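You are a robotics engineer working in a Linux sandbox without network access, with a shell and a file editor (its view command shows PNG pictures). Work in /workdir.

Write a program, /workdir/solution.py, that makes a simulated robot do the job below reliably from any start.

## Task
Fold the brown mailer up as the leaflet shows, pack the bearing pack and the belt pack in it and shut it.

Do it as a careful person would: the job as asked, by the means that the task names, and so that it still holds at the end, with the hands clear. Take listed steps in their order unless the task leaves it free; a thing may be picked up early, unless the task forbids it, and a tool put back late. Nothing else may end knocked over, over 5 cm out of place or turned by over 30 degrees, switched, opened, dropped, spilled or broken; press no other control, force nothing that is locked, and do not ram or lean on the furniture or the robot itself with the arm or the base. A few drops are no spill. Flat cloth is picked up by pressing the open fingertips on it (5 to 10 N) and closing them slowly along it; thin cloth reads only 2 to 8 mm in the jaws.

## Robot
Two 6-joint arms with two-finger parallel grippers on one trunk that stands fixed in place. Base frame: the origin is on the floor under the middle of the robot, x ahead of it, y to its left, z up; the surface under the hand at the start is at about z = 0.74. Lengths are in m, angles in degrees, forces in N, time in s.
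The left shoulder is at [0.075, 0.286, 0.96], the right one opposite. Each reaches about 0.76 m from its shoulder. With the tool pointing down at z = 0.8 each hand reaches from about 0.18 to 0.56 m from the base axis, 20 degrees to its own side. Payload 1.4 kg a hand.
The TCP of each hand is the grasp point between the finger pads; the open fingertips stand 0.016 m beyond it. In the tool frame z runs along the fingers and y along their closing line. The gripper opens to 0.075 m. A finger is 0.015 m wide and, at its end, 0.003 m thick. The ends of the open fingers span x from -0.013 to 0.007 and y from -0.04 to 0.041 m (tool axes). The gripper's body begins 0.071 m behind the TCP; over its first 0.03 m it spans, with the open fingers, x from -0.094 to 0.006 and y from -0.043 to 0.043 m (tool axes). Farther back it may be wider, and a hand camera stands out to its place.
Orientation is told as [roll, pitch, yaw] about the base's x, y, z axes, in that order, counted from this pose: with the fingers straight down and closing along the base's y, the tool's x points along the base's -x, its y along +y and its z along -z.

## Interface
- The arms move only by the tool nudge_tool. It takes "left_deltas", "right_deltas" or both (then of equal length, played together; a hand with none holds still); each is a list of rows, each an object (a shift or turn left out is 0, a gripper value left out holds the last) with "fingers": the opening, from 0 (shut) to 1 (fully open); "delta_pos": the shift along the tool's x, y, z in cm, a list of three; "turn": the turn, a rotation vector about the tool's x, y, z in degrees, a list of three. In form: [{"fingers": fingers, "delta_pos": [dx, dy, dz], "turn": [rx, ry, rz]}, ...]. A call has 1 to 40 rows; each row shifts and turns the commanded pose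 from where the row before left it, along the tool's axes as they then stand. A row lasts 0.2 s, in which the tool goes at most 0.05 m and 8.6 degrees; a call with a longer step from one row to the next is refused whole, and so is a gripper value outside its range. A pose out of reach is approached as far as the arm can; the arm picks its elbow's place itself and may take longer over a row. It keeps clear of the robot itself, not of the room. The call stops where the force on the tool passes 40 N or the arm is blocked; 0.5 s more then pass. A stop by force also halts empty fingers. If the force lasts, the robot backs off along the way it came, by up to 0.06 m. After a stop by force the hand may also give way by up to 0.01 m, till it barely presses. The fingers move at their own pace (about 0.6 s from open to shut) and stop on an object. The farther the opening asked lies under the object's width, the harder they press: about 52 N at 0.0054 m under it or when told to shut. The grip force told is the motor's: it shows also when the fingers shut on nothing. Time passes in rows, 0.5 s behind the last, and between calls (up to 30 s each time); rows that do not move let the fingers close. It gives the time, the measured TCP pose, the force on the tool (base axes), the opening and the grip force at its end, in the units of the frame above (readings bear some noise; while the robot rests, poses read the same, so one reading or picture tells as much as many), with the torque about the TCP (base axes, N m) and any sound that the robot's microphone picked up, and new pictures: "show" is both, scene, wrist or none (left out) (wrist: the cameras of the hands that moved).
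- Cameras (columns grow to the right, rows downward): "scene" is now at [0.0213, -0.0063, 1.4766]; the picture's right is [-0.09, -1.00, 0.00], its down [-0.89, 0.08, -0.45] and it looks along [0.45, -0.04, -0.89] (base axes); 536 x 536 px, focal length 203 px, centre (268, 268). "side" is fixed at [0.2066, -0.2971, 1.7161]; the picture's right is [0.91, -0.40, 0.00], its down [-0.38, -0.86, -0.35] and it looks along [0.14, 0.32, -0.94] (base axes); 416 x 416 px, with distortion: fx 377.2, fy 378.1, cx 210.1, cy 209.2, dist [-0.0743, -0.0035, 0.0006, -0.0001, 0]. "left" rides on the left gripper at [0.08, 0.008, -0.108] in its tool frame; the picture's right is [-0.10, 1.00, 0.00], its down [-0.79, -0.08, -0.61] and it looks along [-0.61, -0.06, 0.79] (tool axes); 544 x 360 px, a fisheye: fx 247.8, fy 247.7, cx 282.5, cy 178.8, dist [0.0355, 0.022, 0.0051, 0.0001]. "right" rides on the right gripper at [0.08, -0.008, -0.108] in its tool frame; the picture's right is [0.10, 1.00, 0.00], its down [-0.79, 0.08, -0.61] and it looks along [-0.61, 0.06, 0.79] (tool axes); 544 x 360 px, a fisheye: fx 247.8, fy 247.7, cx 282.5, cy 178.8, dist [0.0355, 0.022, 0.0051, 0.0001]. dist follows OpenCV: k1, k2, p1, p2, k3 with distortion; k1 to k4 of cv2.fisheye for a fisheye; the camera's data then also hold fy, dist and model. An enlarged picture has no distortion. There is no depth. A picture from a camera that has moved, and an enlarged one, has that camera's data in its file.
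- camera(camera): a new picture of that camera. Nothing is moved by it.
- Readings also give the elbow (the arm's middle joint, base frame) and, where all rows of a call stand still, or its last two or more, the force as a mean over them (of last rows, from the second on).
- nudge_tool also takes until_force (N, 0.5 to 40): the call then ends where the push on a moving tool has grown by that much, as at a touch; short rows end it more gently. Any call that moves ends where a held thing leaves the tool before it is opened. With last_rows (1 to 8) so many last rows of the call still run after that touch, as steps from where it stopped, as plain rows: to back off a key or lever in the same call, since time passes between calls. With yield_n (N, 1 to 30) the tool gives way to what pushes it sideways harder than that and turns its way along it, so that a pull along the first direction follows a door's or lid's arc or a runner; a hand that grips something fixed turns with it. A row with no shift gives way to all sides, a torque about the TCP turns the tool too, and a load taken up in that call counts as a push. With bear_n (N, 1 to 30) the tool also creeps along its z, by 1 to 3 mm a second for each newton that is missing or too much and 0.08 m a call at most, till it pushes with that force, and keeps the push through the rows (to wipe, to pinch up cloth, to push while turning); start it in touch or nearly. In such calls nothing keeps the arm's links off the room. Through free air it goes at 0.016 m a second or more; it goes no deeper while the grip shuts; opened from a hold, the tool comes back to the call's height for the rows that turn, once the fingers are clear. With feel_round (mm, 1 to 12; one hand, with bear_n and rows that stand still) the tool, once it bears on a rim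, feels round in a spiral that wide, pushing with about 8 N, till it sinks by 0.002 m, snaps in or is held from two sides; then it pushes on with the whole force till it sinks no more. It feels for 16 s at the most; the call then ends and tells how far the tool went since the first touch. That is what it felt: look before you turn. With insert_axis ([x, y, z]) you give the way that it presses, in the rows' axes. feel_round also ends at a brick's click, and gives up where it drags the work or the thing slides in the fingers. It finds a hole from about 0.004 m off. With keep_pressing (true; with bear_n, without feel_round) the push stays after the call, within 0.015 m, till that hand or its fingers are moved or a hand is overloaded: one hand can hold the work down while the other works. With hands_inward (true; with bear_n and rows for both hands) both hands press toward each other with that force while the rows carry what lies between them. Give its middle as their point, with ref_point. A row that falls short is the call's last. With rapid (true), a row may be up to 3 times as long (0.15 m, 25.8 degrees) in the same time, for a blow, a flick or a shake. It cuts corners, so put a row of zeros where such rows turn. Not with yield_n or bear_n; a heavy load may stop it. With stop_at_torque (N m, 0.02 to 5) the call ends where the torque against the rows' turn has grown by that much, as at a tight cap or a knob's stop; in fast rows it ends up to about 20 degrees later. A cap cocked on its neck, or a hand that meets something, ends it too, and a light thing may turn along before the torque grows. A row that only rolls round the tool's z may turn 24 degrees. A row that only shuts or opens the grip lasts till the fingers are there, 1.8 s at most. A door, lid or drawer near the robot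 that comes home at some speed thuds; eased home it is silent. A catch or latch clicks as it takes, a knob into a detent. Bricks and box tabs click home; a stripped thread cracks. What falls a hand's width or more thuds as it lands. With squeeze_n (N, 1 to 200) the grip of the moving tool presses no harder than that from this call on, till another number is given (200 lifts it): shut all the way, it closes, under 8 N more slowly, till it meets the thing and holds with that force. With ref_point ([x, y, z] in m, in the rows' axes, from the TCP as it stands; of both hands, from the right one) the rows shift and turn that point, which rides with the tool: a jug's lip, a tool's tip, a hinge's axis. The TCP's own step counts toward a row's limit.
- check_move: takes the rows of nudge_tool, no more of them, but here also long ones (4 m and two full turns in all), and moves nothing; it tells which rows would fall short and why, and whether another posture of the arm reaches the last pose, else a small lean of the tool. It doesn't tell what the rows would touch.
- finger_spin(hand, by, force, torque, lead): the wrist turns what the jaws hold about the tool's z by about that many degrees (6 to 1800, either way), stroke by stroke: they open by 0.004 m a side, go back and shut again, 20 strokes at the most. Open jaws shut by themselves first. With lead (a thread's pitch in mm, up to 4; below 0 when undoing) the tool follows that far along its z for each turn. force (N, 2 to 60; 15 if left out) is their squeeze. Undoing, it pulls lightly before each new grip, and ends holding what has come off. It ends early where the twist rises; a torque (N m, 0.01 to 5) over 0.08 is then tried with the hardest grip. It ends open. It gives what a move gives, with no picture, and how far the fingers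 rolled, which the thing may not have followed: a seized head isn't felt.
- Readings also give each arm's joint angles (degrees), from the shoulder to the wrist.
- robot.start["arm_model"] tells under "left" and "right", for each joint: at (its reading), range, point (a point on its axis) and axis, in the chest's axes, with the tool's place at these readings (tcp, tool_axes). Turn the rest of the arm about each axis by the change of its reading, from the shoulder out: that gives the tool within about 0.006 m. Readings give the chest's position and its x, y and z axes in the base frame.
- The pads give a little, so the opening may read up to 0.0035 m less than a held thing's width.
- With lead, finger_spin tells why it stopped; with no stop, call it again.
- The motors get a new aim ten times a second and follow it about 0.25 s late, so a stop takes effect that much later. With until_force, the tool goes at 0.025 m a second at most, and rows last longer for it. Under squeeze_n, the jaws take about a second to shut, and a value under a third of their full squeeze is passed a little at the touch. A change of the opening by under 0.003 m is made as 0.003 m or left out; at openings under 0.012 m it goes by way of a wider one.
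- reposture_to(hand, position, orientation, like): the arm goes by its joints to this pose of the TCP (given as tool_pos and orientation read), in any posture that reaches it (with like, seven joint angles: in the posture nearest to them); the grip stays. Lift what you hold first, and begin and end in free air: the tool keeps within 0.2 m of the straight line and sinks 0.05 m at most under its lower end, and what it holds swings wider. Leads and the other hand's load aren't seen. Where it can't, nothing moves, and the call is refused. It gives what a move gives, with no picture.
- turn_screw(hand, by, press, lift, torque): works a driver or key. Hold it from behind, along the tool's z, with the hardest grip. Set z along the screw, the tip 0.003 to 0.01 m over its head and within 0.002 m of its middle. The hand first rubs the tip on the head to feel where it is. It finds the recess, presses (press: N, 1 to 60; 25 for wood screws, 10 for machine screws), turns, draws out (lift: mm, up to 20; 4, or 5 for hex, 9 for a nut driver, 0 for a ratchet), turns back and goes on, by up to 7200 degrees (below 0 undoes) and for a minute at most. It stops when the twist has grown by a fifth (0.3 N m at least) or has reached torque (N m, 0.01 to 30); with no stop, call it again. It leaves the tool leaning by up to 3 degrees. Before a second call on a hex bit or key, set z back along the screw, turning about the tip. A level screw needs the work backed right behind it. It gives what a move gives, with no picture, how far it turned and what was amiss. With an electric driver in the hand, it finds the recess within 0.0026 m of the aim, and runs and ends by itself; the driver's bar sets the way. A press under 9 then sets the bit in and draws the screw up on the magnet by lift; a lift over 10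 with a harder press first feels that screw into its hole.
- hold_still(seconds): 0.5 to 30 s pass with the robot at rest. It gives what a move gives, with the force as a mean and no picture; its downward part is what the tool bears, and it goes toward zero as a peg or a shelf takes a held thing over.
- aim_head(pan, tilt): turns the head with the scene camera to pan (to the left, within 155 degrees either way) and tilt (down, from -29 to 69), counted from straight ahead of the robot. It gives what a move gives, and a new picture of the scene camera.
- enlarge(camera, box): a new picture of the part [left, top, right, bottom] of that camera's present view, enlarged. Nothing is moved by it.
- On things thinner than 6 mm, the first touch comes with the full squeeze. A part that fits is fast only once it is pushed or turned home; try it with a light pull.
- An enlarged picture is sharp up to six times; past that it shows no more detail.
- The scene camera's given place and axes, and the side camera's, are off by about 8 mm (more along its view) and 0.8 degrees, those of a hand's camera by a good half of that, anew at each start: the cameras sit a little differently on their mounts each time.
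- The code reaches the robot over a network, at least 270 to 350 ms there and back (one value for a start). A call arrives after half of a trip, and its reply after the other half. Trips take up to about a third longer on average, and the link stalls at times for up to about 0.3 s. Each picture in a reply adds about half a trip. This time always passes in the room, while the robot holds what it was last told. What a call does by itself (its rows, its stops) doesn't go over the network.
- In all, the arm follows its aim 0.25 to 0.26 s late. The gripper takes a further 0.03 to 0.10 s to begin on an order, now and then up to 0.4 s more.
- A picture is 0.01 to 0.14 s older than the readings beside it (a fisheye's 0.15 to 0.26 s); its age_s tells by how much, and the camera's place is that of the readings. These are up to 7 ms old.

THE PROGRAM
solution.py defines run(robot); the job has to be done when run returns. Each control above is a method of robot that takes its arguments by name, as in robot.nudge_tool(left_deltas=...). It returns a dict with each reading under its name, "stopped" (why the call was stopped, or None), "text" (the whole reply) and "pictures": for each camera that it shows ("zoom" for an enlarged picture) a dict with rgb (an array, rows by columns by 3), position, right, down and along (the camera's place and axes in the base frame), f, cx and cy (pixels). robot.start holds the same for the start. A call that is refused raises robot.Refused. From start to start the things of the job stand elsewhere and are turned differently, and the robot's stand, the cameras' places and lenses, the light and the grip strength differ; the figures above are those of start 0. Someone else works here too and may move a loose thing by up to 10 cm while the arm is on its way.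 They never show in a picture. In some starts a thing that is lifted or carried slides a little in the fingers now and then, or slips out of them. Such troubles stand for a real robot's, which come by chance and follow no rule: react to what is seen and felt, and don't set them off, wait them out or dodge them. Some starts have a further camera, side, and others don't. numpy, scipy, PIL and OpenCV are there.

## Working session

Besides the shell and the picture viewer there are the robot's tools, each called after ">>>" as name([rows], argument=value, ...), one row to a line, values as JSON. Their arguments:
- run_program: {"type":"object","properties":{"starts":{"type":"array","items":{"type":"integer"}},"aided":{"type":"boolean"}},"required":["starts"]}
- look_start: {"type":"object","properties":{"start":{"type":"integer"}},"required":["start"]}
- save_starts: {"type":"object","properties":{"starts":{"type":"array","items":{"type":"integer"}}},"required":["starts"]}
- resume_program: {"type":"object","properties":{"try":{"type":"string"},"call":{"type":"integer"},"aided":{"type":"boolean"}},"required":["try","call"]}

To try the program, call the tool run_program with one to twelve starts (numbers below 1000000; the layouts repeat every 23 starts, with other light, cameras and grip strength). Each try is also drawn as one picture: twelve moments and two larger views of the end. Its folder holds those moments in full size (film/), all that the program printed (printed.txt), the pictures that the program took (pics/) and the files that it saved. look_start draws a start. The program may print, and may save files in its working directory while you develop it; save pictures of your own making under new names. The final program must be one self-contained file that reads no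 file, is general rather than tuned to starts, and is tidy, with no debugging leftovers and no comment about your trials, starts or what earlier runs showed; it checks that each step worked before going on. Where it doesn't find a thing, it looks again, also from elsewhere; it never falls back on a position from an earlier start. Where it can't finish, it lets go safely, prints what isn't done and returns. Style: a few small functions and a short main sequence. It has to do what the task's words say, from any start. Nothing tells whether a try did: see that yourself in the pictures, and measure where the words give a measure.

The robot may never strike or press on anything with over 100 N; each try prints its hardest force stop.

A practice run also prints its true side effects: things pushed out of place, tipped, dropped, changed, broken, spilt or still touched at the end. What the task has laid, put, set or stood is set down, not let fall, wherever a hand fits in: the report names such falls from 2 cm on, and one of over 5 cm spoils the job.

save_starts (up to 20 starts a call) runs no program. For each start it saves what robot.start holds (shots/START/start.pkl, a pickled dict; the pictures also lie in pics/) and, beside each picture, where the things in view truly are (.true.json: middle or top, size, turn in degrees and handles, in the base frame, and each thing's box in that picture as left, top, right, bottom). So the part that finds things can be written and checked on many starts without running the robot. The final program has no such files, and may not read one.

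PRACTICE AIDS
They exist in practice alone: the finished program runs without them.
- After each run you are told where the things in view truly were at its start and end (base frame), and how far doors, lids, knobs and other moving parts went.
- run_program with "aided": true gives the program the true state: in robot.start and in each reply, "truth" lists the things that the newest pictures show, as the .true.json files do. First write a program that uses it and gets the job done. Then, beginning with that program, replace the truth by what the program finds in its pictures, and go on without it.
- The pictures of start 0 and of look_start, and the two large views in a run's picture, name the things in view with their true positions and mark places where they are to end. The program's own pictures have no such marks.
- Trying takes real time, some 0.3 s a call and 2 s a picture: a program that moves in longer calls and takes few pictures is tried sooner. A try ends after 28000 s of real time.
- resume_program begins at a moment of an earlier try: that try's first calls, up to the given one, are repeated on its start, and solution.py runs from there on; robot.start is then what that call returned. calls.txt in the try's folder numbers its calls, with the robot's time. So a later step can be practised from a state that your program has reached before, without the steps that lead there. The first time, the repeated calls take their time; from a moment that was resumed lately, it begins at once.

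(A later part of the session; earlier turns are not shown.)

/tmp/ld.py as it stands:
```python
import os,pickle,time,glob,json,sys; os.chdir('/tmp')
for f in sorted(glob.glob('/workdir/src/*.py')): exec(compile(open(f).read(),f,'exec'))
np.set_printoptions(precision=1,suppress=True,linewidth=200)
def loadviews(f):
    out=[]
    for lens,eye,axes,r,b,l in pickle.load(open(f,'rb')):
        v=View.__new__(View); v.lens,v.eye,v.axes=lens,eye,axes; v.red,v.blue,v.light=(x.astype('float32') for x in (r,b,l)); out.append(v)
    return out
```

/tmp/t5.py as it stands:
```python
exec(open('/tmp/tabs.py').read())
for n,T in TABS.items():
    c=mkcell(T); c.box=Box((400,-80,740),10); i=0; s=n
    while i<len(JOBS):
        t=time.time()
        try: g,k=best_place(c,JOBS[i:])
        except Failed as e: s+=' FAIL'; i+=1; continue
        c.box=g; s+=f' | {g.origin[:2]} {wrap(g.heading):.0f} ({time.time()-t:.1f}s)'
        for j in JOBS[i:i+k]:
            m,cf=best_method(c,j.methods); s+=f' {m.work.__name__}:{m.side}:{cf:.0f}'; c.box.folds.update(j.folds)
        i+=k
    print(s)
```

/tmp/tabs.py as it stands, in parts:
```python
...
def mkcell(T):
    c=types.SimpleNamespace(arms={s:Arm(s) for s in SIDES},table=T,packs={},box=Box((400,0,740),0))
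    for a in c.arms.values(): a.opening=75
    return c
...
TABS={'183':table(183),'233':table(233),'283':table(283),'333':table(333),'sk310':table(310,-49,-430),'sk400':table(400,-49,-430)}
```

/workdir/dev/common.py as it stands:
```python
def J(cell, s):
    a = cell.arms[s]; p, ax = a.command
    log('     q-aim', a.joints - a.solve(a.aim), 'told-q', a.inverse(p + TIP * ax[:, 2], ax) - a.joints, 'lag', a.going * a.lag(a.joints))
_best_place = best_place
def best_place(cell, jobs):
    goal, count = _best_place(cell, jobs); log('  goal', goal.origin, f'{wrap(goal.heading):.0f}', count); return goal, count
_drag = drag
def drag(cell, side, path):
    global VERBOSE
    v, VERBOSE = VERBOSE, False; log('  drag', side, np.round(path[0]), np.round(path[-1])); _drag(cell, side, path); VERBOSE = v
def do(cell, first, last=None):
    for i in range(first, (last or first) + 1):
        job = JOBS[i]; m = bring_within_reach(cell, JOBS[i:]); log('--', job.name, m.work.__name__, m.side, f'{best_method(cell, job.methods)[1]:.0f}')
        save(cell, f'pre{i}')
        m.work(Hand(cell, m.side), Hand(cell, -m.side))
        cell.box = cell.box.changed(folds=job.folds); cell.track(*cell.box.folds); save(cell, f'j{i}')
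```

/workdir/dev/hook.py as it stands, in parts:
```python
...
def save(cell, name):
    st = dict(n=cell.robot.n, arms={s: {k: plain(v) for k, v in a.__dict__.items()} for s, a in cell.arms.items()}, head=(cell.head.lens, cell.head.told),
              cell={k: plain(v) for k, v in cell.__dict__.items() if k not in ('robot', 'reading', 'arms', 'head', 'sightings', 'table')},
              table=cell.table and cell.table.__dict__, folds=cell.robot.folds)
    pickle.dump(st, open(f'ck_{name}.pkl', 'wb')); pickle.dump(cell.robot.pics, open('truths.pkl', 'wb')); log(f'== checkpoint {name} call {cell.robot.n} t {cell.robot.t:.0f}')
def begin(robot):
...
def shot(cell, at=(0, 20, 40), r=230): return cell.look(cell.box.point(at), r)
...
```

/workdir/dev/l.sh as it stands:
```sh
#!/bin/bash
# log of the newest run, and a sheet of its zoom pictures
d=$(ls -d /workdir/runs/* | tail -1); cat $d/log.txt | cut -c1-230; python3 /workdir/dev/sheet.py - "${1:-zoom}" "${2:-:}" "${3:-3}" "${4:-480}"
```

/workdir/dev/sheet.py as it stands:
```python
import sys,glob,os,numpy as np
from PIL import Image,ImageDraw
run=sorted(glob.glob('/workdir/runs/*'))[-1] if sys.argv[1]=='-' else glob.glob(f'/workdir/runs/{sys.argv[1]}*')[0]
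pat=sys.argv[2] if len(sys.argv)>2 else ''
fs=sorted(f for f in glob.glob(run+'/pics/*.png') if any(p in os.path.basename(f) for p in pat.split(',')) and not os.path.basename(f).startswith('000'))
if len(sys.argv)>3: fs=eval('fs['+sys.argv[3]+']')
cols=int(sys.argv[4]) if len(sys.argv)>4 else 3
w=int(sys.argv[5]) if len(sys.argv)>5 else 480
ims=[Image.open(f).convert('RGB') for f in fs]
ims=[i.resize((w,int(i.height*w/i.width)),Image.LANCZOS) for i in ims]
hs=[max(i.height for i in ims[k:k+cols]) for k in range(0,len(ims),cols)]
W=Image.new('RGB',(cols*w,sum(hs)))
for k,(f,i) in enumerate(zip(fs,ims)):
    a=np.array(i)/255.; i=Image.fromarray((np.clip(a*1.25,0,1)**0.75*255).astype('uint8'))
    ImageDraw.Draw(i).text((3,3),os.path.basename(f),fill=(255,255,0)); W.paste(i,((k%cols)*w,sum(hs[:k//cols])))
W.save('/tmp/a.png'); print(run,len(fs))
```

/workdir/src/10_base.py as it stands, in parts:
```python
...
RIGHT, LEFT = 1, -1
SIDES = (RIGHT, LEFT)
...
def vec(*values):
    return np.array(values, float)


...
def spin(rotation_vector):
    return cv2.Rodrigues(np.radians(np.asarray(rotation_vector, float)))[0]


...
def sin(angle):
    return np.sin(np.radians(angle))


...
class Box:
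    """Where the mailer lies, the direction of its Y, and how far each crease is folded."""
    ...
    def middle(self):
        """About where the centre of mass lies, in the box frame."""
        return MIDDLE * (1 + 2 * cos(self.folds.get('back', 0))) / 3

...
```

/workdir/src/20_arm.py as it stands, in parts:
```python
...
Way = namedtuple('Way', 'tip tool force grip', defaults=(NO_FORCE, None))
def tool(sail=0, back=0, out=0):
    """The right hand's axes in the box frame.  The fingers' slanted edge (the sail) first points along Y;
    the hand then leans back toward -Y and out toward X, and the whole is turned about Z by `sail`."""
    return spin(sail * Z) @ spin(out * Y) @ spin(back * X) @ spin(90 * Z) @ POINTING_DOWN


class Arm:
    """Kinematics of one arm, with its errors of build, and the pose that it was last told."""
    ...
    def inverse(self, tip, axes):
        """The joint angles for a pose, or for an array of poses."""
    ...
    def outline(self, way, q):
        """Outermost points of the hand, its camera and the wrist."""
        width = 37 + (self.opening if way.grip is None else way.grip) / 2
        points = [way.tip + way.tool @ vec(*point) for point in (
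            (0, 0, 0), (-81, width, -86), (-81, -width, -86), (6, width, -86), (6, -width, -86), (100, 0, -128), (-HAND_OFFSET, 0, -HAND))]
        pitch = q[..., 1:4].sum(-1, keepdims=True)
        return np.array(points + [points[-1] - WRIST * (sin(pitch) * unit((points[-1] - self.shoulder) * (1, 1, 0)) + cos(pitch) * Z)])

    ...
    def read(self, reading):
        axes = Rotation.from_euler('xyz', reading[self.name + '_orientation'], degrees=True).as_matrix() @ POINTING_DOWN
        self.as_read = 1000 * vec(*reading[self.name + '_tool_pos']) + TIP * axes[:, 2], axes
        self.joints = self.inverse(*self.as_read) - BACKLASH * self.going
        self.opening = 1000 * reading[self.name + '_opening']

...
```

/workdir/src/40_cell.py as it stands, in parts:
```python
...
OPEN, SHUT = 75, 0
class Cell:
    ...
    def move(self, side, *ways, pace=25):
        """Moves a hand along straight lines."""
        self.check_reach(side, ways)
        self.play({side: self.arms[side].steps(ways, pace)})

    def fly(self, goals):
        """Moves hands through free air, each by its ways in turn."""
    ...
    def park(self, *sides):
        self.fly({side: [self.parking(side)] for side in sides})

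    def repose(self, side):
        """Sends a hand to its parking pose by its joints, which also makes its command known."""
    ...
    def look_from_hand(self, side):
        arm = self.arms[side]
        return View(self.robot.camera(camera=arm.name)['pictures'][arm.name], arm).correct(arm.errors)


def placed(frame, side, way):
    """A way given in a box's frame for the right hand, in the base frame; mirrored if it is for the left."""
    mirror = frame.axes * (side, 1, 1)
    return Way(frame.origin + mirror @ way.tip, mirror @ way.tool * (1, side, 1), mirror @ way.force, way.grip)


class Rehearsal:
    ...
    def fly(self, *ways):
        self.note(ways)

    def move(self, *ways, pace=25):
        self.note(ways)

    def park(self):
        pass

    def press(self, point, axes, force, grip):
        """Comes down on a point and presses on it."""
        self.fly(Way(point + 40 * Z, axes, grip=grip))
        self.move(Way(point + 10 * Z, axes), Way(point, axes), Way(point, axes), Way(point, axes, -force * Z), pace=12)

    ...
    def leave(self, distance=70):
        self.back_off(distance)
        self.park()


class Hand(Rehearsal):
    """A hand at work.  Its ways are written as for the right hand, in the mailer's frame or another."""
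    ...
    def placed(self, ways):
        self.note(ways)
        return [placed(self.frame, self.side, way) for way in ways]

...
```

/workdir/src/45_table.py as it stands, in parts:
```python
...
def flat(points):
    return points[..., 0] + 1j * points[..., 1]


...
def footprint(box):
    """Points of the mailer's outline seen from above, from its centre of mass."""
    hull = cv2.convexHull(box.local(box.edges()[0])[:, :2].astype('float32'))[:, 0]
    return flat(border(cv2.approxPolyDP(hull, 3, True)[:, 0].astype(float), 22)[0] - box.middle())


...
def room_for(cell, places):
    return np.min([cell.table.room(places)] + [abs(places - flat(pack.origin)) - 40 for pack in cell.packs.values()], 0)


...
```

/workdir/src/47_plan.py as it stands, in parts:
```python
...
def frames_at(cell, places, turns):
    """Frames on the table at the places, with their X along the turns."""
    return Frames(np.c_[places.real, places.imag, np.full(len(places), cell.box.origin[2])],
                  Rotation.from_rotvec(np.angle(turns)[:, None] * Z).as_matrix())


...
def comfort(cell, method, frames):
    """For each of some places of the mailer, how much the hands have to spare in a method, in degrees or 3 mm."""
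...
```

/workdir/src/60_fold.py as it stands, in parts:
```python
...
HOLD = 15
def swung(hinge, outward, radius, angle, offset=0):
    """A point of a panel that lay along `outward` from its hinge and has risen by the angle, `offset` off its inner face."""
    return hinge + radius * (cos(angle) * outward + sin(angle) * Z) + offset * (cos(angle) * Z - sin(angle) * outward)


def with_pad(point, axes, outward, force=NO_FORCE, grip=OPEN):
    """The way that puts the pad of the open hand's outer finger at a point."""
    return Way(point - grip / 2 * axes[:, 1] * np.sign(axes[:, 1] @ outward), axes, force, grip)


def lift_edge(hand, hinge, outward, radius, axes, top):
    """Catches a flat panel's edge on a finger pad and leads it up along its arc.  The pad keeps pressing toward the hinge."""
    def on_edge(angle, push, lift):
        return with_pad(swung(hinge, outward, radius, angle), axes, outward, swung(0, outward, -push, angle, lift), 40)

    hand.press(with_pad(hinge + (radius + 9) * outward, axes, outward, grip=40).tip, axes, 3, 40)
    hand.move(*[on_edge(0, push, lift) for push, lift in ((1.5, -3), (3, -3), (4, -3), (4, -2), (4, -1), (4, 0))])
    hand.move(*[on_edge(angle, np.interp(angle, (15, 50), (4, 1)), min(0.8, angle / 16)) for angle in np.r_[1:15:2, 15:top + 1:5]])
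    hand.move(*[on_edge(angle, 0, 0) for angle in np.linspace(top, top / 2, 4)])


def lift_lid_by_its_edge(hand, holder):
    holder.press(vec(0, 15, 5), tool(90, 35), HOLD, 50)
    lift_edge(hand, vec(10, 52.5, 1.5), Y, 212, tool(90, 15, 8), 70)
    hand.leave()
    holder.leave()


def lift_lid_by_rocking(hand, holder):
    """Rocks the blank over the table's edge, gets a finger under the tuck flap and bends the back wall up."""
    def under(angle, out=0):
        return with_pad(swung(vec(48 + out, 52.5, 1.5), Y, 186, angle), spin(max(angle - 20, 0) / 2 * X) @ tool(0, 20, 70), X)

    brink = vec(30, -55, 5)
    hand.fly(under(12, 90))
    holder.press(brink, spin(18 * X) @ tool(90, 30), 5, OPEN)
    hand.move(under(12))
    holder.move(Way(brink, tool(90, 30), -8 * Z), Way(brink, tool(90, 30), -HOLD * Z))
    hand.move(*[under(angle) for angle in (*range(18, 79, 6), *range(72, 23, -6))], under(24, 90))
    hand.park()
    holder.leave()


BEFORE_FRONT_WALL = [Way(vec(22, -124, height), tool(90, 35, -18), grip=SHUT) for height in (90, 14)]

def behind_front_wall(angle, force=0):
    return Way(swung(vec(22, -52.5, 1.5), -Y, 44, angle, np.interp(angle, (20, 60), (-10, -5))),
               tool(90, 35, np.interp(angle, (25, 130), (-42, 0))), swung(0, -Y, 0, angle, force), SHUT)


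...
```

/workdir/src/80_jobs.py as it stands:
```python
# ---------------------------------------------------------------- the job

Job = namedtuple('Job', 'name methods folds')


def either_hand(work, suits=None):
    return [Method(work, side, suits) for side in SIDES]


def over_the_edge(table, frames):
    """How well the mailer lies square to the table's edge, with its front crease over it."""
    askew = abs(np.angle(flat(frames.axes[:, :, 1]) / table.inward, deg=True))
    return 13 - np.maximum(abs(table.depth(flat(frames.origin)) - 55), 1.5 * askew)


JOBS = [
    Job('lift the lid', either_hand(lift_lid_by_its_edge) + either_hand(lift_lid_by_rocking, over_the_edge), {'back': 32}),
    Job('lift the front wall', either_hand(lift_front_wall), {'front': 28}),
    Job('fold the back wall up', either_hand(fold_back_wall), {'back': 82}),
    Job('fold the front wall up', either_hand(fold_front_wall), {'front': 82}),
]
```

View /tmp/a.png

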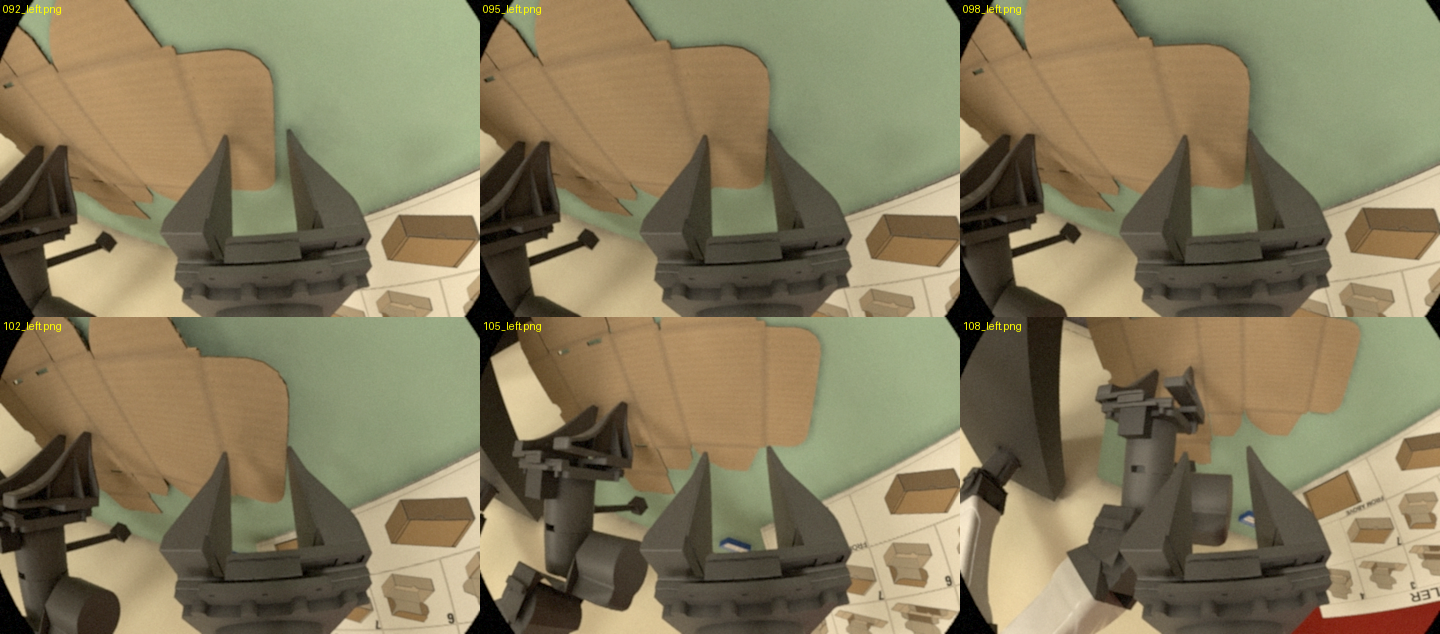

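```bash
cd /workdir; ls runs/014*/; (cat runs/014*/log.txt 2>/dev/null || cat runs/014*/printed.txt) | cut -c1-220 | tail -30
```

```text
calls.txt
film
film.png
log.txt
pics
printed.txt
solution.py
20 r des [230.  -0.  30.] err [-1.4 -3.  -3.5] rot [-0.7  0.6 -0. ] F [-0.2  0.2  2.9] o 0.0  
   TRUTH [-2.  1.  1.] -99.0 0 {'right inner wall': 41.3, 'left outer wall': 0.9}
23 r des [190.  -0.   6.] err [ 4.2  1.5 -3.7] rot [ 0.6 -1.5 -0. ] F [ 0.5 -6.7  4.1] o 0.0  
   TRUTH [-2.  1.  1.] -99.0 0 {'right inner wall': 41.3, 'left outer wall': 0.9}
26 r des [180.   0.  25.] err [ 5.1 -0.5 -4.9] rot [-0.2 -0.8 -0.5] F [ 0.8 -0.5 -4.1] o 0.0  
   TRUTH [-2.  1.  1.] -99.0 0 {'right inner wall': 41.3, 'right wall top': 0.6, 'left outer wall': 0.9, 'right outer wall': 1.3}
   TRUTH [-2.  1.  1.] -99.0 0 {'right inner wall': 41.3, 'right wall top': 0.8, 'left outer wall': 0.9, 'right outer wall': 0.9}
30 r des [160.  -0.  35.] err [ 3.2 -2.3 -5.4] rot [-0.8 -0.3 -0.5] F [ 2.  -0.3 -4.2] o 0.0  
   TRUTH [-2.  1.  1.] -99.0 0 {'right inner wall': 55.7, 'right wall top': 3.9, 'left outer wall': 0.9, 'right outer wall': 5.2}
   TRUTH [-2.  1.  1.] -99.0 0 {'right inner wall': 41.3, 'right wall top': 1.3, 'left outer wall': 0.9, 'right outer wall': 0.9}
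36 r des [140.  -0.  40.] err [ 9.3 -1.4 -7.7] rot [-1.  -1.5 -0.6] F [ 3.8 -0.7 -4.5] o 0.0  
   TRUTH [-2.  1.  1.] -99.0 0 {'right inner wall': 73.1, 'right wall top': 7.9, 'right outer wall': 8.3, 'left outer wall': 0.9}
   TRUTH [-2.  1.  1.] -99.0 0 {'right inner wall': 73.1, 'right wall top': 7.9, 'right outer wall': 8.4, 'left outer wall': 0.9}
   TRUTH [-2.  1.  1.] -99.0 0 {'right inner wall': 41.3, 'right wall top': 1.3, 'left outer wall': 0.9, 'right outer wall': 0.9}
42 r des [120.  -0.  45.] err [10.6 -2.7 -7.4] rot [-1.  -1.9 -0.8] F [ 4.   0.3 -4.3] o 0.0  
   TRUTH [-2.  1.  1.] -99.0 0 {'right inner wall': 102.5, 'right wall top': 12.1, 'right outer wall': 10.5, 'left outer wall': 0.9}
   TRUTH [-2.  1.  1.] -99.0 0 {'right inner wall': 53.1, 'right wall top': 1.4, 'left outer wall': 0.9, 'right outer wall': 0.8}
48 r des [100.  -0.  45.] err [ 8.1 -1.9 -7.6] rot [-0.9 -1.6 -0.6] F [ 2.7 -0.1 -3.5] o 0.0  
   TRUTH [-2.  1.  1.] -99.0 0 {'right inner wall': 128.3, 'right outer wall': 6.7, 'right wall top': 9.2, 'left outer wall': 0.9}
   TRUTH [-2.  1.  1.] -99.0 0 {'right inner wall': 128.3, 'right outer wall': 5.9, 'right wall top': 9.2, 'left outer wall': 0.9}
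   TRUTH [-2.  1.  1.] -99.0 0 {'right inner wall': 69.2, 'right wall top': 1.4, 'left outer wall': 0.9}
55 r des [80. -0. 45.] err [ 3.8 -3.7 -6.4] rot [-0.5 -0.7 -0.1] F [ 2.7 -7.3  0.4] o 0.0  
   TRUTH [-2.  1.  1.] -99.0 0 {'right inner wall': 71.9, 'left outer wall': 0.9}
   TRUTH [-2.  1.  1.] -99.0 0 {'right inner wall': 13.7, 'right wall top': -4.0, 'left outer wall': 0.9}
63 r des [60. -0. 40.] err [ 0.4 -1.1 -0.2] rot [-0.2  0.4 -0.2] F [ 5.1 -7.4  2.1] o 0.0  
   TRUTH [-2.  1.  1.] -99.0 0 {'left outer wall': 0.9, 'right wall top': -1.5, 'right inner wall': 37.8}
   TRUTH [-2.  1.  1.] -99.0 0 {'left outer wall': 0.9, 'right wall top': -1.5, 'right inner wall': 37.8}
   TRUTH [-2.  1.  1.] -99.0 0 {'right inner wall': 8.9, 'right wall top': -3.5, 'left outer wall': 0.9}
   TRUTH [-2. -0.  1.] -99.0 0 {'right inner wall': 6.8, 'right wall top': -3.5, 'left outer wall': 0.9}
   TRUTH [-2. -0.  1.] -99.0 0 {'right inner wall': 6.8, 'right wall top': -3.5, 'left outer wall': 0.9}
```

```bash
cd /workdir; cat > dev/x.py <<'EOF'
def run(robot):
    cell = begin(robot)
    hand, holder = Hand(cell, LEFT), Hand(cell, RIGHT)
    holder.press(vec(0, 88, 5), tool(90, 35, -10), HOLD, SHUT)
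    hinge, outward, radius, axes = vec(10, 110.5, 1.5), Y, 154, tool(90, 15, 8)
    def on_edge(angle, push, lift):
        return with_pad(swung(hinge, outward, radius, angle), axes, outward, swung(0, outward, -push, angle, lift), 40)
    def pics(): cell.look_from_hand(LEFT)
    hand.press(with_pad(hinge + (radius + 9) * outward, axes, outward, grip=40).tip, axes, 3, 40)
    hand.move(*[on_edge(0, push, lift) for push, lift in ((1.5, -3), (3, -3), (4.5, -3), (5, -2), (5, -1), (5, 0))])
    for part in (np.r_[1:14:2], np.r_[15:25:3], np.r_[27:43:3]):
        hand.move(*[on_edge(angle, 5, min(0.9, angle / 14)) for angle in part]); pics()
    hand.move(*[on_edge(angle, 0, 0) for angle in (35, 28, 20)], on_edge(20, -3, 0))
    hand.leave(); holder.leave(); shot(cell); save(cell, 'lid')
EOF
python3 dev/mk.py dev/x.py 037 pre0
```

```text
resume 037_start0 call 63
dry run: worst margin [np.float64(14.406909572841247), ('left', array([-28., 245., 124.]))]
```

>>> resume_program(try="037_start0", call=63, aided=true)

```text
start 0: the program ran to its end; ended at 177 s after 17 calls; force stops 0; side effects: none; picture: runs/039_start0/film.png
truly, at the start (base frame, m): brown mailer middle [0.391, -0.078, 0.741], turned -73.0 degrees; bearing pack middle [0.341, 0.198, 0.748], turned -30.0 degrees; brown mailer inside top [0.395, -0.077, 0.743], turned -73.0 degrees; belt pack middle [0.318, -0.303, 0.748], turned -83.0 degrees; brown mailer right front ear middle [0.347, -0.205, 0.741], turned to -0.0 degrees (shut 90.0, open 0.0); brown mailer left front ear middle [0.283, 0.001, 0.741], turned to -0.0 degrees (shut 90.0, open 0.0); brown mailer left inner wall middle [0.337, 0.095, 0.741], turned to 0.0 degrees (shut 90.0, open 0.0); brown mailer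 left wall top middle [0.347, 0.065, 0.741], turned to 0.0 degrees (shut 90.0, open 0.0); brown mailer right outer wall middle [0.426, -0.19, 0.741], turned to -0.0 degrees (shut 90.0, open 0.0); brown mailer right wall top middle [0.436, -0.221, 0.741], turned to 0.0 degrees (shut 90.0, open 0.0); brown mailer left outer wall middle [0.356, 0.034, 0.741], turned to -0.0 degrees (shut 90.0, open 0.0); brown mailer front wall middle [0.314, -0.102, 0.741], turned to 0.0 degrees (shut 90.0, open 0.0); brown mailer right inner wall middle [0.445, -0.252, 0.741], turned to 0.0 degrees (shut 90.0, open 0.0); brown mailer left back ear middle [0.436, 0.049, 0.741], turned to 0.0 degrees (shut 90.0, open 0.0); brown mailer right back ear middle [0.5, -0.157, 0.741], turned to 0.0 degrees (shut 90.0, open 0.0); brown mailer back wall middle [0.469, -0.054, 0.741], turned to -0.0 degrees (shut 90.0, open 0.0)
truly, at the end (base frame, m): brown mailer middle [0.308, -0.035, 0.742], turned -56.0 degrees; bearing pack middle [0.301, 0.347, 0.748], turned 11.0 degrees; brown mailer inside top [0.312, -0.033, 0.743], turned -56.0 degrees; belt pack middle [0.671, -0.308, 0.748], turned -1.0 degrees; brown mailer right front ear middle [0.302, -0.169, 0.742], turned to 0.0 degrees (shut 90.0, open 0.0); brown mailer left inner wall middle [0.207, 0.116, 0.742], turned to 0.2 degrees (shut 90.0, open 0.0); brown mailer left wall top middle [0.225, 0.089, 0.742], turned to -0.1 degrees (shut 90.0, open 0.0); brown mailer right inner wall middle [0.41, -0.185, 0.742], turned to 0.1 degrees (shut 90.0, open 0.0); brown mailer right wall top middle [0.392, -0.159, 0.742], turned to -0.1 degrees (shut 90.0, open 0.0); silicone sock middle [0.323, 0.498, 0.75], turned -90.0 degrees; brown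 mailer front wall middle [0.241, -0.08, 0.742], turned to 0.1 degrees (shut 90.0, open 0.0); brown mailer left back ear middle [0.314, 0.099, 0.742], turned to 0.2 degrees (shut 90.0, open 0.0); brown mailer right outer wall middle [0.374, -0.132, 0.742], turned to 0.0 degrees (shut 90.0, open 0.0); brown mailer left lid wing middle [0.387, 0.136, 0.752], turned to 0.3 degrees (shut 90.0, open 0.0); brown mailer left outer wall middle [0.243, 0.062, 0.742], turned to 0.2 degrees (shut 90.0, open 0.0); brown mailer left front ear middle [0.182, 0.01, 0.742], turned to 0.1 degrees (shut 90.0, open 0.0)
truly, parts that move: brown mailer right front ear turns from 90 (shut) to 0 (open) degrees: -0 at the start, -0 to -0 on the way, 0 at the end; brown mailer left front ear turns from 90 (shut) to 0 (open) degrees: -0 at the start, -0 to 0.1 on the way, 0.1 at the end; brown mailer left inner wall turns from 90 (shut) to 0 (open) degrees: 0 at the start, 0 to 0.2 on the way, 0.2 at the end; brown mailer left wall top turns from 90 (shut) to 0 (open) degrees: 0 at the start, -0.1 to 0 on the way, -0.1 at the end; brown mailer right outer wall turns from 90 (shut) to 0 (open) degrees: -0 at the start, -0 to -0 on the way, 0 at the end; brown mailer right wall top turns from 90 (shut) to 0 (open) degrees: 0 at the start, -0.1 to 0 on the way, -0.1 at the end; brown mailer left outer wall turns from 90 (shut) to 0 (open) degrees: -0 at the start, -0 to 0.2 on the way, 0.2 at the end; brown mailer front wall turns from 90 (shut) to 0 (open) degrees: 0 at the start, 0 to 0.1 on the way, 0.1 at the end
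```

```bash
cd /workdir; dev/l.sh "left zoom" : 4 400 | cut -c1-170
```

```text
64 143s r aim [ 0. 88. 45.] err [-1.5 -0.4 -1.1] F [-0. -8.  1.] o 0.0
65 146s r aim [ 0. 88.  5.] err [-1.1 -6.2 -1.4] F [ 1.  1. 23.] o 0.0
66 149s l aim [-10. 254.  44.] err [-2.6 -1.9 -6.8] F [-8. -7.  1.] o 40.0
67 152s l aim [-10. 254.   4.] err [-0.4 -0.9  1.4] F [2. 3. 7.] o 40.0
68 154s l aim [-10. 245.   4.] err [ 1.3 -4.4  1.6] F [ 2. 10.  0.] o 40.4
69 156s l aim [-10. 241.  39.] err [ 0.7 -2.8 -7.7] F [-0.  8. -3.] o 40.8
  [70] TRUE [0.309, -0.034, 0.742] 34.0 tilt 0 tuck=3 lid=9
71 159s l aim [-10. 231.  67.] err [ 0.3 -2.  -4.5] F [ 9. 12. -1.] o 40.8
  [72] TRUE [0.309, -0.034, 0.742] 34.0 tilt 0 tuck=6 lid=20
73 162s l aim [-10. 205. 107.] err [ 1.1  3.  -7.4] F [ 9. 12.  2.] o 40.4
  [74] TRUE [0.309, -0.034, 0.742] 34.0 tilt 0 tuck=6 lid=36
75 164s l aim [-10. 235.  57.] err [ 7.4 23.5  5.2] F [-6. -7. -0.] o 40.0
76 166s l aim [-28. 245. 124.] err [2.  0.2 0.1] F [ 2.  0. -4.] o 40.0
77 169s l aim [-330.  117.  190.] err [ 1.2 -5.   0.7] F [2. 3. 2.] o 40.0
78 172s r aim [40. 78. 61.] err [ 1.4  0.6 -1.6] F [-0.  1. -3.] o 0.0
79 177s r aim [ 170. -215.  190.] err [-0.1  0.4 -1.3] F [2. 5. 2.] o 0.0
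  [80] TRUE [0.308, -0.035, 0.742] 34.0 tilt 0 
== checkpoint lid call 80 t 177Traceback (most recent call last):
    fh = fp.fileno()
         ^^^^^^^^^
AttributeError: '_idat' object has no attribute 'fileno'

During handling of the above exception, another exception occurred:

Traceback (most recent call last):
  File "/workdir/dev/sheet.py", line 16, in <module>
    W.save('/tmp/a.png'); print(run,len(fs))
    ~~~~~~^^^^^^^^^^^^^^
ValueError: cannot write empty image
```

```bash
cd /workdir
python3 - <<'EOF'
p='/workdir/src/60_fold.py'; s=open(p).read()
a=s.index("def lift_edge"); b=s.index("BEFORE_FRONT_WALL =")
s=s[:a]+'''def lift_edge(hand, hinge, outward, radius, axes, top):
    """Catches a flat panel's edge on a finger pad and leads it up along its arc.  The pad keeps pressing toward the hinge."""
    def on_edge(angle, push, lift):
        return with_pad(swung(hinge, outward, radius, angle), axes, outward, swung(0, outward, -push, angle, lift), 40)

    hand.press(with_pad(hinge + (radius + 9) * outward, axes, outward, grip=40).tip, axes, 3, 40)
    hand.move(*[on_edge(0, push, lift) for push, lift in ((1.5, -3), (3, -3), (4.5, -3), (5, -2), (5, -1), (5, 0))],
              *[on_edge(angle, 5, min(0.9, angle / 14)) for angle in np.r_[1:14:2, 15:top + 1:3]],
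              on_edge(0.8 * top, 0, 0), on_edge(0.6 * top, 0, 0), on_edge(0.5 * top, -1, 0))


def crease_lid(hand, holder, sail=90):
    """Bends the lid up a little by the tuck flap's edge, so that a finger fits under it."""
    holder.press(vec(0, 88, 5), tool(90, 35, -10), HOLD, SHUT)
    lift_edge(hand, vec(10, 110.5, 1.5), Y, 154, tool(sail, 15, 8 * sin(sail)), 42)
    hand.leave()
    holder.leave()


def under_tuck(angle, out=0):
    return with_pad(swung(vec(50 + out, 52.5, 1.5), Y, 186, angle), spin(max(angle - 20, 0) / 2 * X) @ tool(0, 20, 65), X)


def raise_back_wall(hand, holder):
    holder.press(vec(0, 10, 5), tool(90, 35), HOLD, 60)
    hand.fly(under_tuck(12, 70))
    hand.move(under_tuck(2.5, 50), under_tuck(2.5))
    hand.move(*[under_tuck(angle) for angle in (*range(8, 87, 6), *range(80, 31, -6))], under_tuck(32, 70))
    hand.park()
    holder.leave()


'''+s[b:]
open(p,'w').write(s)
p='/workdir/src/80_jobs.py'; s=open(p).read()
a=s.index("def over_the_edge"); b=s.index("    Job('lift the front")
s=s[:a]+'''JOBS = [
    Job('crease the lid', either_hand(crease_lid), {'lid': 12}),
    Job('raise the back wall', either_hand(raise_back_wall), {'back': 32}),
'''+s[b:]
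open(p,'w').write(s)
EOF
python3 /tmp/t5.py
cat > /tmp/t6.py <<'EOF'
exec(open('/tmp/tabs.py').read())
def scan(c,methods):
    table=c.table; box=c.box
    depth, along, turn = (part.ravel() for part in np.meshgrid(np.arange(5, 330, 10), np.arange(100, 800, 20), np.arange(-180, 180, 10)))
    origins, turns = (table.edge + depth + 1j * (table.end + along)) * table.inward, table.inward * np.exp(1j * np.radians(turn - 90))
    centres = origins + turns * flat(box.middle())
    free = (np.min([room_for(cell_, centres + turns * point) for cell_ in [c] for point in footprint(box)], 0) > 16) & (table.depth(centres) > 45)
    fr=frames_at(c,origins[free],turns[free]); out=np.max([comfort(c,m,fr) for m in methods],0); s=''
    for h in np.unique(turn):
        m=np.where(turn[free]==h,out,-99); i=m.argmax()
        if m[i]>=4: s+=f' {h}:{m[i]:.0f}({fr.origin[i,0]:.0f},{fr.origin[i,1]:.0f})'
    return s or f'none {out.max():.0f}'
if __name__=='__main__':
  for hs,hb,ho in ((90,35,-10),(90,45,-10),(45,45,0),(135,45,0)):
    for sail in (90,-90):
        def w(hand,holder):
            holder.press(vec(0, 88, 5), tool(hs,hb,ho), HOLD, SHUT)
            lift_edge(hand, vec(10, 110.5, 1.5), Y, 154, tool(sail, 15, 8 * sin(sail)), 42); hand.leave(); holder.leave()
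        print(hs,hb,ho,sail,scan(mkcell(TABS['sk400']),either_hand(w)))
EOF
python3 /tmp/t6.py
```

```text
183 | [288. -51.] 40 (1.1s) crease_lid:-1:14 | [308. -51.] 20 (0.7s) raise_back_wall:-1:16 | [358.   9.] 40 (0.4s) lift_front_wall:1:12 | [338.  29.] 0 (0.7s) fold_back_wall:1:8 | [388.  29.] 30 (1.0s) fold_front_wall:1:15
233 | [348. -11.] 40 (1.1s) crease_lid:-1:11 raise_back_wall:-1:11 lift_front_wall:1:9 | [328.   9.] 10 (0.6s) fold_back_wall:1:14 | [388.   9.] 30 (1.0s) fold_front_wall:1:14
283 | [358.   9.] 40 (0.8s) crease_lid:-1:12 raise_back_wall:-1:11 lift_front_wall:1:12 | [418.  49.] 20 (1.1s) fold_back_wall:-1:14 fold_front_wall:1:14
333 | [358.   9.] 40 (1.1s) crease_lid:-1:12 raise_back_wall:-1:11 lift_front_wall:1:12 | [418.  49.] 20 (1.2s) fold_back_wall:-1:14 fold_front_wall:1:14
sk310 | [ 304.8 -152.4] -29 (1.0s) crease_lid:1:13 | [417.  -68.1] -19 (1.0s) raise_back_wall:1:12 lift_front_wall:-1:14 fold_back_wall:1:18 fold_front_wall:-1:14
sk400 FAIL | [ 392.  -222.3] 11 (0.9s) raise_back_wall:-1:10 | [ 430.8 -175.4] -9 (1.0s) lift_front_wall:-1:14 fold_back_wall:1:16 fold_front_wall:-1:13
90 35 -10 90 none -6
90 35 -10 -90 none -3
90 45 -10 90 none -1
90 45 -10 -90  70:7(278,-335) 80:7(284,-342) 90:11(299,-329) 100:10(321,-324) 110:9(358,-305) 120:6(395,-286)
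45 45 0 90 none -6
45 45 0 -90 none -6
135 45 0 90 none -0
135 45 0 -90  -180:20(559,-170) -170:14(589,-144) -160:6(516,-274) -150:13(542,-212) -140:17(582,-136) -130:9(576,-129) 90:7(299,-329) 100:14(321,-324) 110:18(328,-331) 120:20(349,-326) 130:20(349,-326) 140:20(386,-307) 150:20(423,-288) 160:20(460,-270) 170:20(483,-236)
```

```bash
cd /workdir; cat dev/sheet.py | head -20; cat > dev/x.py <<'EOF'
def run(robot):
    cell = begin(robot); cell.box.folds['lid'] = 12
    do(cell, 1, 2)
EOF
python3 dev/mk.py dev/x.py 039 lid; cat /tmp/log.txt
```

```text
import sys,glob,os,numpy as np
from PIL import Image,ImageDraw
run=sorted(glob.glob('/workdir/runs/*'))[-1] if sys.argv[1]=='-' else glob.glob(f'/workdir/runs/{sys.argv[1]}*')[0]
pat=sys.argv[2] if len(sys.argv)>2 else ''
fs=sorted(f for f in glob.glob(run+'/pics/*.png') if any(p in os.path.basename(f) for p in pat.split(',')) and not os.path.basename(f).startswith('000'))
if len(sys.argv)>3: fs=eval('fs['+sys.argv[3]+']')
cols=int(sys.argv[4]) if len(sys.argv)>4 else 3
w=int(sys.argv[5]) if len(sys.argv)>5 else 480
ims=[Image.open(f).convert('RGB') for f in fs]
ims=[i.resize((w,int(i.height*w/i.width)),Image.LANCZOS) for i in ims]
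hs=[max(i.height for i in ims[k:k+cols]) for k in range(0,len(ims),cols)]
W=Image.new('RGB',(cols*w,sum(hs)))
for k,(f,i) in enumerate(zip(fs,ims)):
    a=np.array(i)/255.; i=Image.fromarray((np.clip(a*1.25,0,1)**0.75*255).astype('uint8'))
    ImageDraw.Draw(i).text((3,3),os.path.basename(f),fill=(255,255,0)); W.paste(i,((k%cols)*w,sum(hs[:k//cols])))
W.save('/tmp/a.png'); print(run,len(fs))
resume 039_start0 call 80
dry run: worst margin [np.float64(6.3625578876412305), ('left', array([-34.,  47., 216.]))]
-- raise the back wall raise_back_wall -1 6
  goal [447.6   7.6 740.3] 10 3
-- lift the front wall lift_front_wall 1 15
```

```bash
cd /workdir; cat >> dev/common.py <<'EOF'
PEEK = set()
_hmove = Hand.move
def hmove(self, *ways, **kw):
    _hmove(self, *ways, **kw)
    import sys
    if sys._getframe(1).f_code.co_name in PEEK: shot(self.cell, *PEEK_AT)
Hand.move = hmove
PEEK_AT = ((0, 20, 40), 230)
EOF
cat > dev/x.py <<'EOF'
def run(robot):
    cell = begin(robot); cell.box.folds['lid'] = 12; PEEK.update(['raise_back_wall', 'lift_front_wall'])
    do(cell, 1, 2)
EOF
python3 dev/mk.py dev/x.py 039 lid
```

```text
resume 039_start0 call 80
dry run: worst margin [np.float64(6.3625578876412305), ('left', array([-34.,  47., 216.]))]
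```

>>> resume_program(try="039_start0", call=80, aided=true)

```text
start 0: the program crashed; ended at 250 s after 26 calls; force stops 1, the hardest at 44 N; side effects: none; picture: runs/040_start0/film.png
truly, at the start (base frame, m): brown mailer middle [0.391, -0.078, 0.741], turned -73.0 degrees; bearing pack middle [0.341, 0.198, 0.748], turned -30.0 degrees; brown mailer inside top [0.395, -0.077, 0.743], turned -73.0 degrees; belt pack middle [0.318, -0.303, 0.748], turned -83.0 degrees; brown mailer right front ear middle [0.347, -0.205, 0.741], turned to -0.0 degrees (shut 90.0, open 0.0); brown mailer left front ear middle [0.283, 0.001, 0.741], turned to -0.0 degrees (shut 90.0, open 0.0); brown mailer left inner wall middle [0.337, 0.095, 0.741], turned to 0.0 degrees (shut 90.0, open 0.0); brown mailer left wall top middle [0.347, 0.065, 0.741], turned to 0.0 degrees (shut 90.0, open 0.0); brown mailer right outer wall middle [0.426, -0.19, 0.741], turned to -0.0 degrees (shut 90.0, open 0.0); brown mailer right wall top middle [0.436, -0.221, 0.741], turned to 0.0 degrees (shut 90.0, open 0.0); brown mailer left outer wall middle [0.356, 0.034, 0.741], turned to -0.0 degrees (shut 90.0, open 0.0); brown mailer front wall middle [0.314, -0.102, 0.741], turned to 0.0 degrees (shut 90.0, open 0.0); brown mailer right inner wall middle [0.445, -0.252, 0.741], turned to 0.0 degrees (shut 90.0, open 0.0); brown mailer left back ear middle [0.436, 0.049, 0.741], turned to 0.0 degrees (shut 90.0, open 0.0); brown mailer right back ear middle [0.5, -0.157, 0.741], turned to 0.0 degrees (shut 90.0, open 0.0); brown mailer back wall middle [0.469, -0.054, 0.741], turned to -0.0 degrees (shut 90.0, open 0.0)
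truly, at the end (base frame, m): brown mailer middle [0.424, 0.025, 0.741], turned -69.0 degrees; bearing pack middle [0.301, 0.347, 0.748], turned 11.0 degrees; brown mailer inside top [0.428, 0.026, 0.743], turned -69.0 degrees; belt pack middle [0.671, -0.308, 0.748], turned -1.0 degrees; brown mailer left inner wall middle [0.359, 0.194, 0.742], turned to 0.2 degrees (shut 90.0, open 0.0); brown mailer left wall top middle [0.371, 0.165, 0.742], turned to -0.1 degrees (shut 90.0, open 0.0); silicone sock middle [0.323, 0.498, 0.75], turned -90.0 degrees; brown mailer left front ear middle [0.311, 0.097, 0.742], turned to 0.1 degrees (shut 90.0, open 0.0); brown mailer left outer wall middle [0.382, 0.135, 0.742], turned to 0.2 degrees (shut 90.0, open 0.0); brown mailer right front ear middle [0.388, -0.105, 0.742], turned to 0.2 degrees (shut 90.0, open 0.0); brown mailer left back ear middle [0.46, 0.154, 0.748], turned to 0.2 degrees (shut 90.0, open 0.0); brown mailer right inner wall middle [0.489, -0.145, 0.742], turned to 0.1 degrees (shut 90.0, open 0.0); brown mailer left lid wing middle [0.533, 0.171, 0.78], turned to 0.3 degrees (shut 90.0, open 0.0); brown mailer right wall top middle [0.478, -0.115, 0.742], turned to -0.1 degrees (shut 90.0, open 0.0); brown mailer front wall middle [0.349, -0.004, 0.742], turned to 0.3 degrees (shut 90.0, open 0.0); brown mailer right outer wall middle [0.466, -0.085, 0.742], turned to 0.1 degrees (shut 90.0, open 0.0)
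truly, parts that move: brown mailer right front ear turns from 90 (shut) to 0 (open) degrees: -0 at the start, -0 to 0.2 on the way, 0.2 at the end; brown mailer left front ear turns from 90 (shut) to 0 (open) degrees: -0 at the start, -0 to 0.1 on the way, 0.1 at the end; brown mailer left inner wall turns from 90 (shut) to 0 (open) degrees: 0 at the start, 0 to 0.2 on the way, 0.2 at the end; brown mailer left wall top turns from 90 (shut) to 0 (open) degrees: 0 at the start, -0.1 to 0 on the way, -0.1 at the end; brown mailer right outer wall turns from 90 (shut) to 0 (open) degrees: -0 at the start, -0 to 0.3 on the way, 0.1 at the end; brown mailer right wall top turns from 90 (shut) to 0 (open) degrees: 0 at the start, -0.1 to 0 on the way, -0.1 at the end; brown mailer left outer wall turns from 90 (shut) to 0 (open) degrees: -0 at the start, -0 to 0.3 on the way, 0.2 at the end; brown mailer front wall turns from 90 (shut) to 0 (open) degrees: 0 at the start, 0 to 0.3 on the way, 0.3 at the end
Traceback (most recent call last):
  File "solution.py", line 1253, in run
    do(cell, 1, 2)
    ~~^^^^^^^^^^^^
  File "solution.py", line 1241, in do
    m.work(Hand(cell, m.side), Hand(cell, -m.side))
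    ~~~~~~^^^^^^^^^^^^^^^^^^^^^^^^^^^^^^^^^^^^^^^^^
  File "solution.py", line 1020, in lift_front_wall
    hand.move(behind_front_wall(20))
    ~~~~~~~~~^^^^^^^^^^^^^^^^^^^^^^^
  File "solution.py", line 1246, in hmove
    _hmove(self, *ways, **kw)
    ~~~~~~^^^^^^^^^^^^^^^^^^^
  File "solution.py", line 680, in move
    self.cell.move(self.side, *self.placed(ways), pace=pace)
    ~~~~~~~~~~~~~~^^^^^^^^^^^^^^^^^^^^^^^^^^^^^^^^^^^^^^^^^^
  File "solution.py", line 563, in move
    self.play({side: self.arms[side].steps(ways, pace)})
    ~~~~~~~~~^^^^^^^^^^^^^^^^^^^^^^^^^^^^^^^^^^^^^^^^^^^
  File "solution.py", line 1190, in play
    _play(self, steps, **kw)
    ~~~~~^^^^^^^^^^^^^^^^^^^
  File "solution.py", line 554, in play
    raise Failed(f'a move was cut short: {reply["stopped"] or "out of reach"}')
<run_path>.Failed: a move was cut short: stopped in row 5 (right hand): the force on the tool passed its limit at 44 N (the readings are from after the stop); the commanded pose is now the measured one
```

```bash
cd /workdir; dev/l.sh zoom : 4 380 | cut -c1-150
```

```text
-- raise the back wall raise_back_wall -1 6
== checkpoint pre1 call 80 t 0
81 182s r aim [-0. 10. 45.] err [-2.5 -1.2 -1.4] F [-1. -6.  1.] o 60.4
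82 185s r aim [-0. 10.  5.] err [-0.1 -4.6  0.6] F [ 0. -2. 23.] o 60.0
83 189s l aim [-104.  234.   74.] err [ 0.1 -0.6  0.4] F [2. 0. 4.] o 75.2
84 191s l aim [-34. 238.  44.] err [-1.1 -1.9 -0.7] F [-3. -1.  5.] o 75.2
  [85] TRUE [0.309, -0.035, 0.741] 34.0 tilt 0 lid=13
86 198s l aim [-104.  207.  134.] err [ 1.2 -0.3  1.1] F [ 4.  3. -5.] o 75.2
  [87] TRUE [0.306, -0.037, 0.741] 37.0 tilt 0 back=20 lid=15
88 202s l aim [-330.  117.  190.] err [-2.9 -1.  -0.8] F [ 1. -2. -4.] o 75.2
89 205s r aim [40. 10. 62.] err [-1.2 -0.6  0.3] F [-1. -1. -4.] o 60.4
90 210s r aim [ 170. -215.  190.] err [ 0.1 -2.3  0.9] F [1. 4. 2.] o 60.4
  [91] TRUE [0.307, -0.038, 0.742] 37.0 tilt 0 
  seen [308.5 -42.1 740.3] 36.2 lid=23 back=15
== checkpoint j1 call 91 t 210
  goal [437.7  27.6 740.3] 10 3
  drag -1 (297+24j) (450+96j)
  [96] TRUE [0.417, 0.025, 0.741] 20.0 tilt 0 
  seen [418.7  19.9 740.3] 20.0 lid=23 back=15
-- lift the front wall lift_front_wall 1 14
== checkpoint pre2 call 96 t 226
97 232s r aim [  22. -124.   14.] err [ 1.4 -2.3 -0.2] F [-0.  1.  4.] o 0.0
98 236s l aim [-25.  41.  50.] err [ 2.7 -4.9 -0.3] F [-6. -5.  2.] o 74.8
99 238s l aim [-25.  41.  10.] err [ 0.5 -4.2  2.3] F [-1. -0.  9.] o 74.8
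100 240s l aim [-25.  44.  14.] err [ 2.8  2.3 -0.8] F [-5. -8.  4.] o 74.8
  [101] TRUE [0.426, 0.025, 0.754] 21.0 tilt 14 back=13 lid=14
  !! 102 stopped in row 5 (right hand): the force on the tool passed its limit at 44 N (the readings are from after the stop); the commanded pose is n
/workdir/runs/040_start0 6
```

View /tmp/a.png

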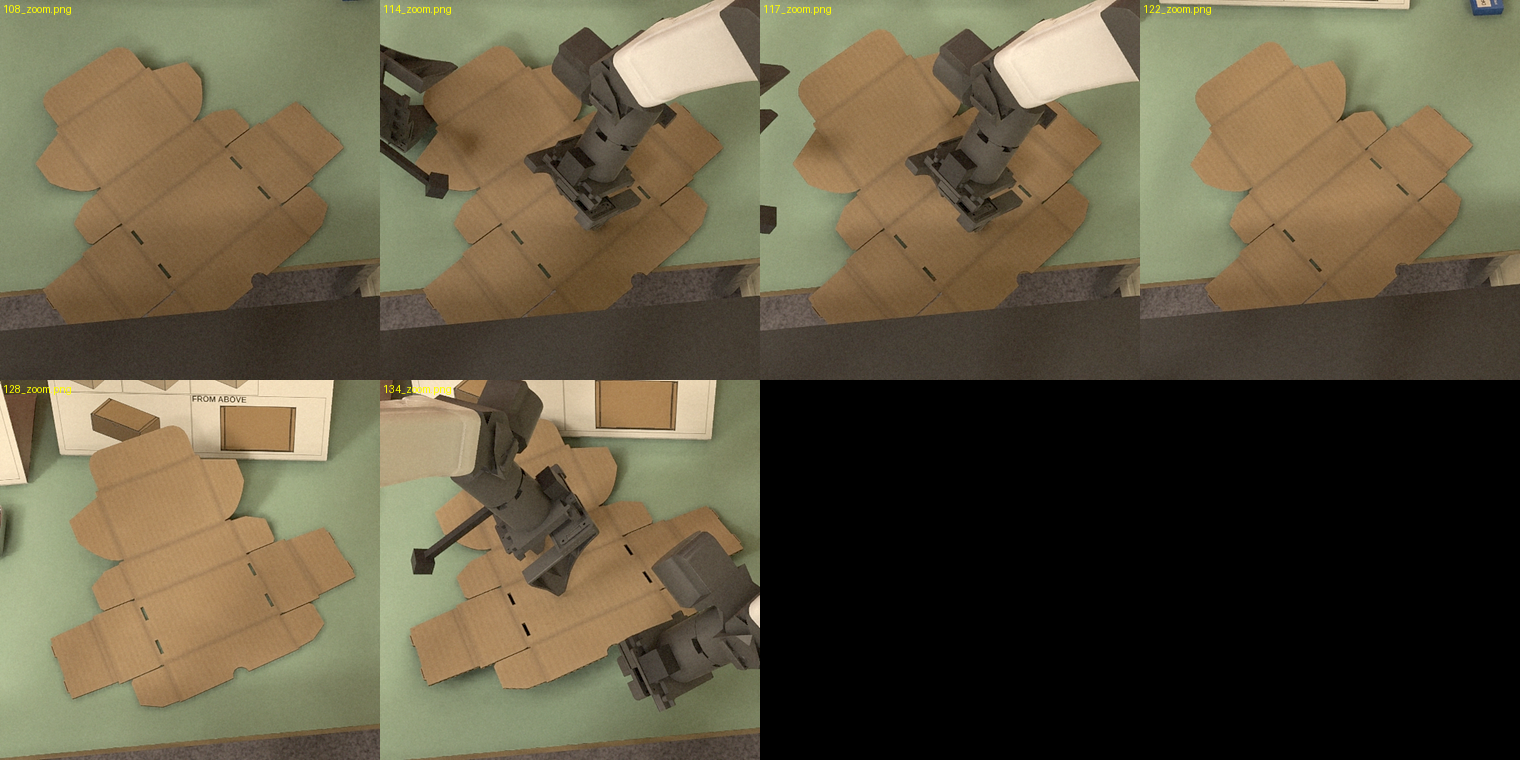

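```bash
cd /workdir; tail -8 runs/040_start0/calls.txt | cut -c1-200; ls runs/040_start0/film; grep '!!' runs/040_start0/log.txt | cut -c1-600; cat > dev/x.py <<'EOF'
def run(robot):
    cell = begin(robot)
    hand = Hand(cell, RIGHT)
    for side in SIDES: cell.repose(side)
    for out in (-25, -42):
        hand.fly(Way(vec(22, -97, 70), tool(90, 35, out), grip=SHUT)); shot(cell, (80, -130, 90), 170); cell.look_from_hand(LEFT)
    cell.robot.camera(camera='side') if 'side' in robot.start['pictures'] else None
EOF
python3 - <<'EOF'
exec(open('/tmp/ld.py').read())
a=Arm(RIGHT); a.opening=0
b=Box((418.7,19.9,740.3),20)
for w in (BEFORE_FRONT_WALL[1],behind_front_wall(20)):
    w=placed(b,RIGHT,w); q=a.inverse(w.tip,w.tool); print(q); print(a.outline(w,q)-(0,0,740))
EOF
```

```text
99 237.8 s nudge_tool
100 239.7 s nudge_tool
101 240.2 s enlarge
102 242.3 s nudge_tool
103 244.4 s nudge_tool
104 246.1 s reposture_to
105 248.0 s nudge_tool
106 249.7 s reposture_to
00_138s.png
01_146s.png
02_154s.png
03_162s.png
04_172s.png
05_182s.png
06_198s.png
07_209s.png
08_223s.png
09_236s.png
10_248s.png
11_250s.png
  !! 102 stopped in row 5 (right hand): the force on the tool passed its limit at 44 N (the readings are from after the stop); the commanded pose is now the measured one []
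[ 38.   22.5 141.2 -11.9  62.2 -70.6]
[[ 309.7  -43.2   14.3]
 [ 236.9  -51.6  114.1]
 [ 303.   -27.5  136.9]
 [ 275.7 -113.3   66.6]
 [ 341.9  -89.2   89.5]
 [ 349.  -194.2   59.5]
 [ 282.4 -126.   180.3]
 [ 254.9 -147.6  245.5]]
[ 40.6  34.9 154.1 -58.6  69.9 -73.8]
[[ 334.8  -34.     7.5]
 [ 229.7  -54.2   69.6]
 [ 281.3  -35.4  119.1]
 [ 285.4 -109.8   32.5]
 [ 337.1  -90.9   82. ]
 [ 358.1 -190.9   42.7]
 [ 248.5 -138.4  137.2]
 [ 205.7 -175.1  185.2]]
```

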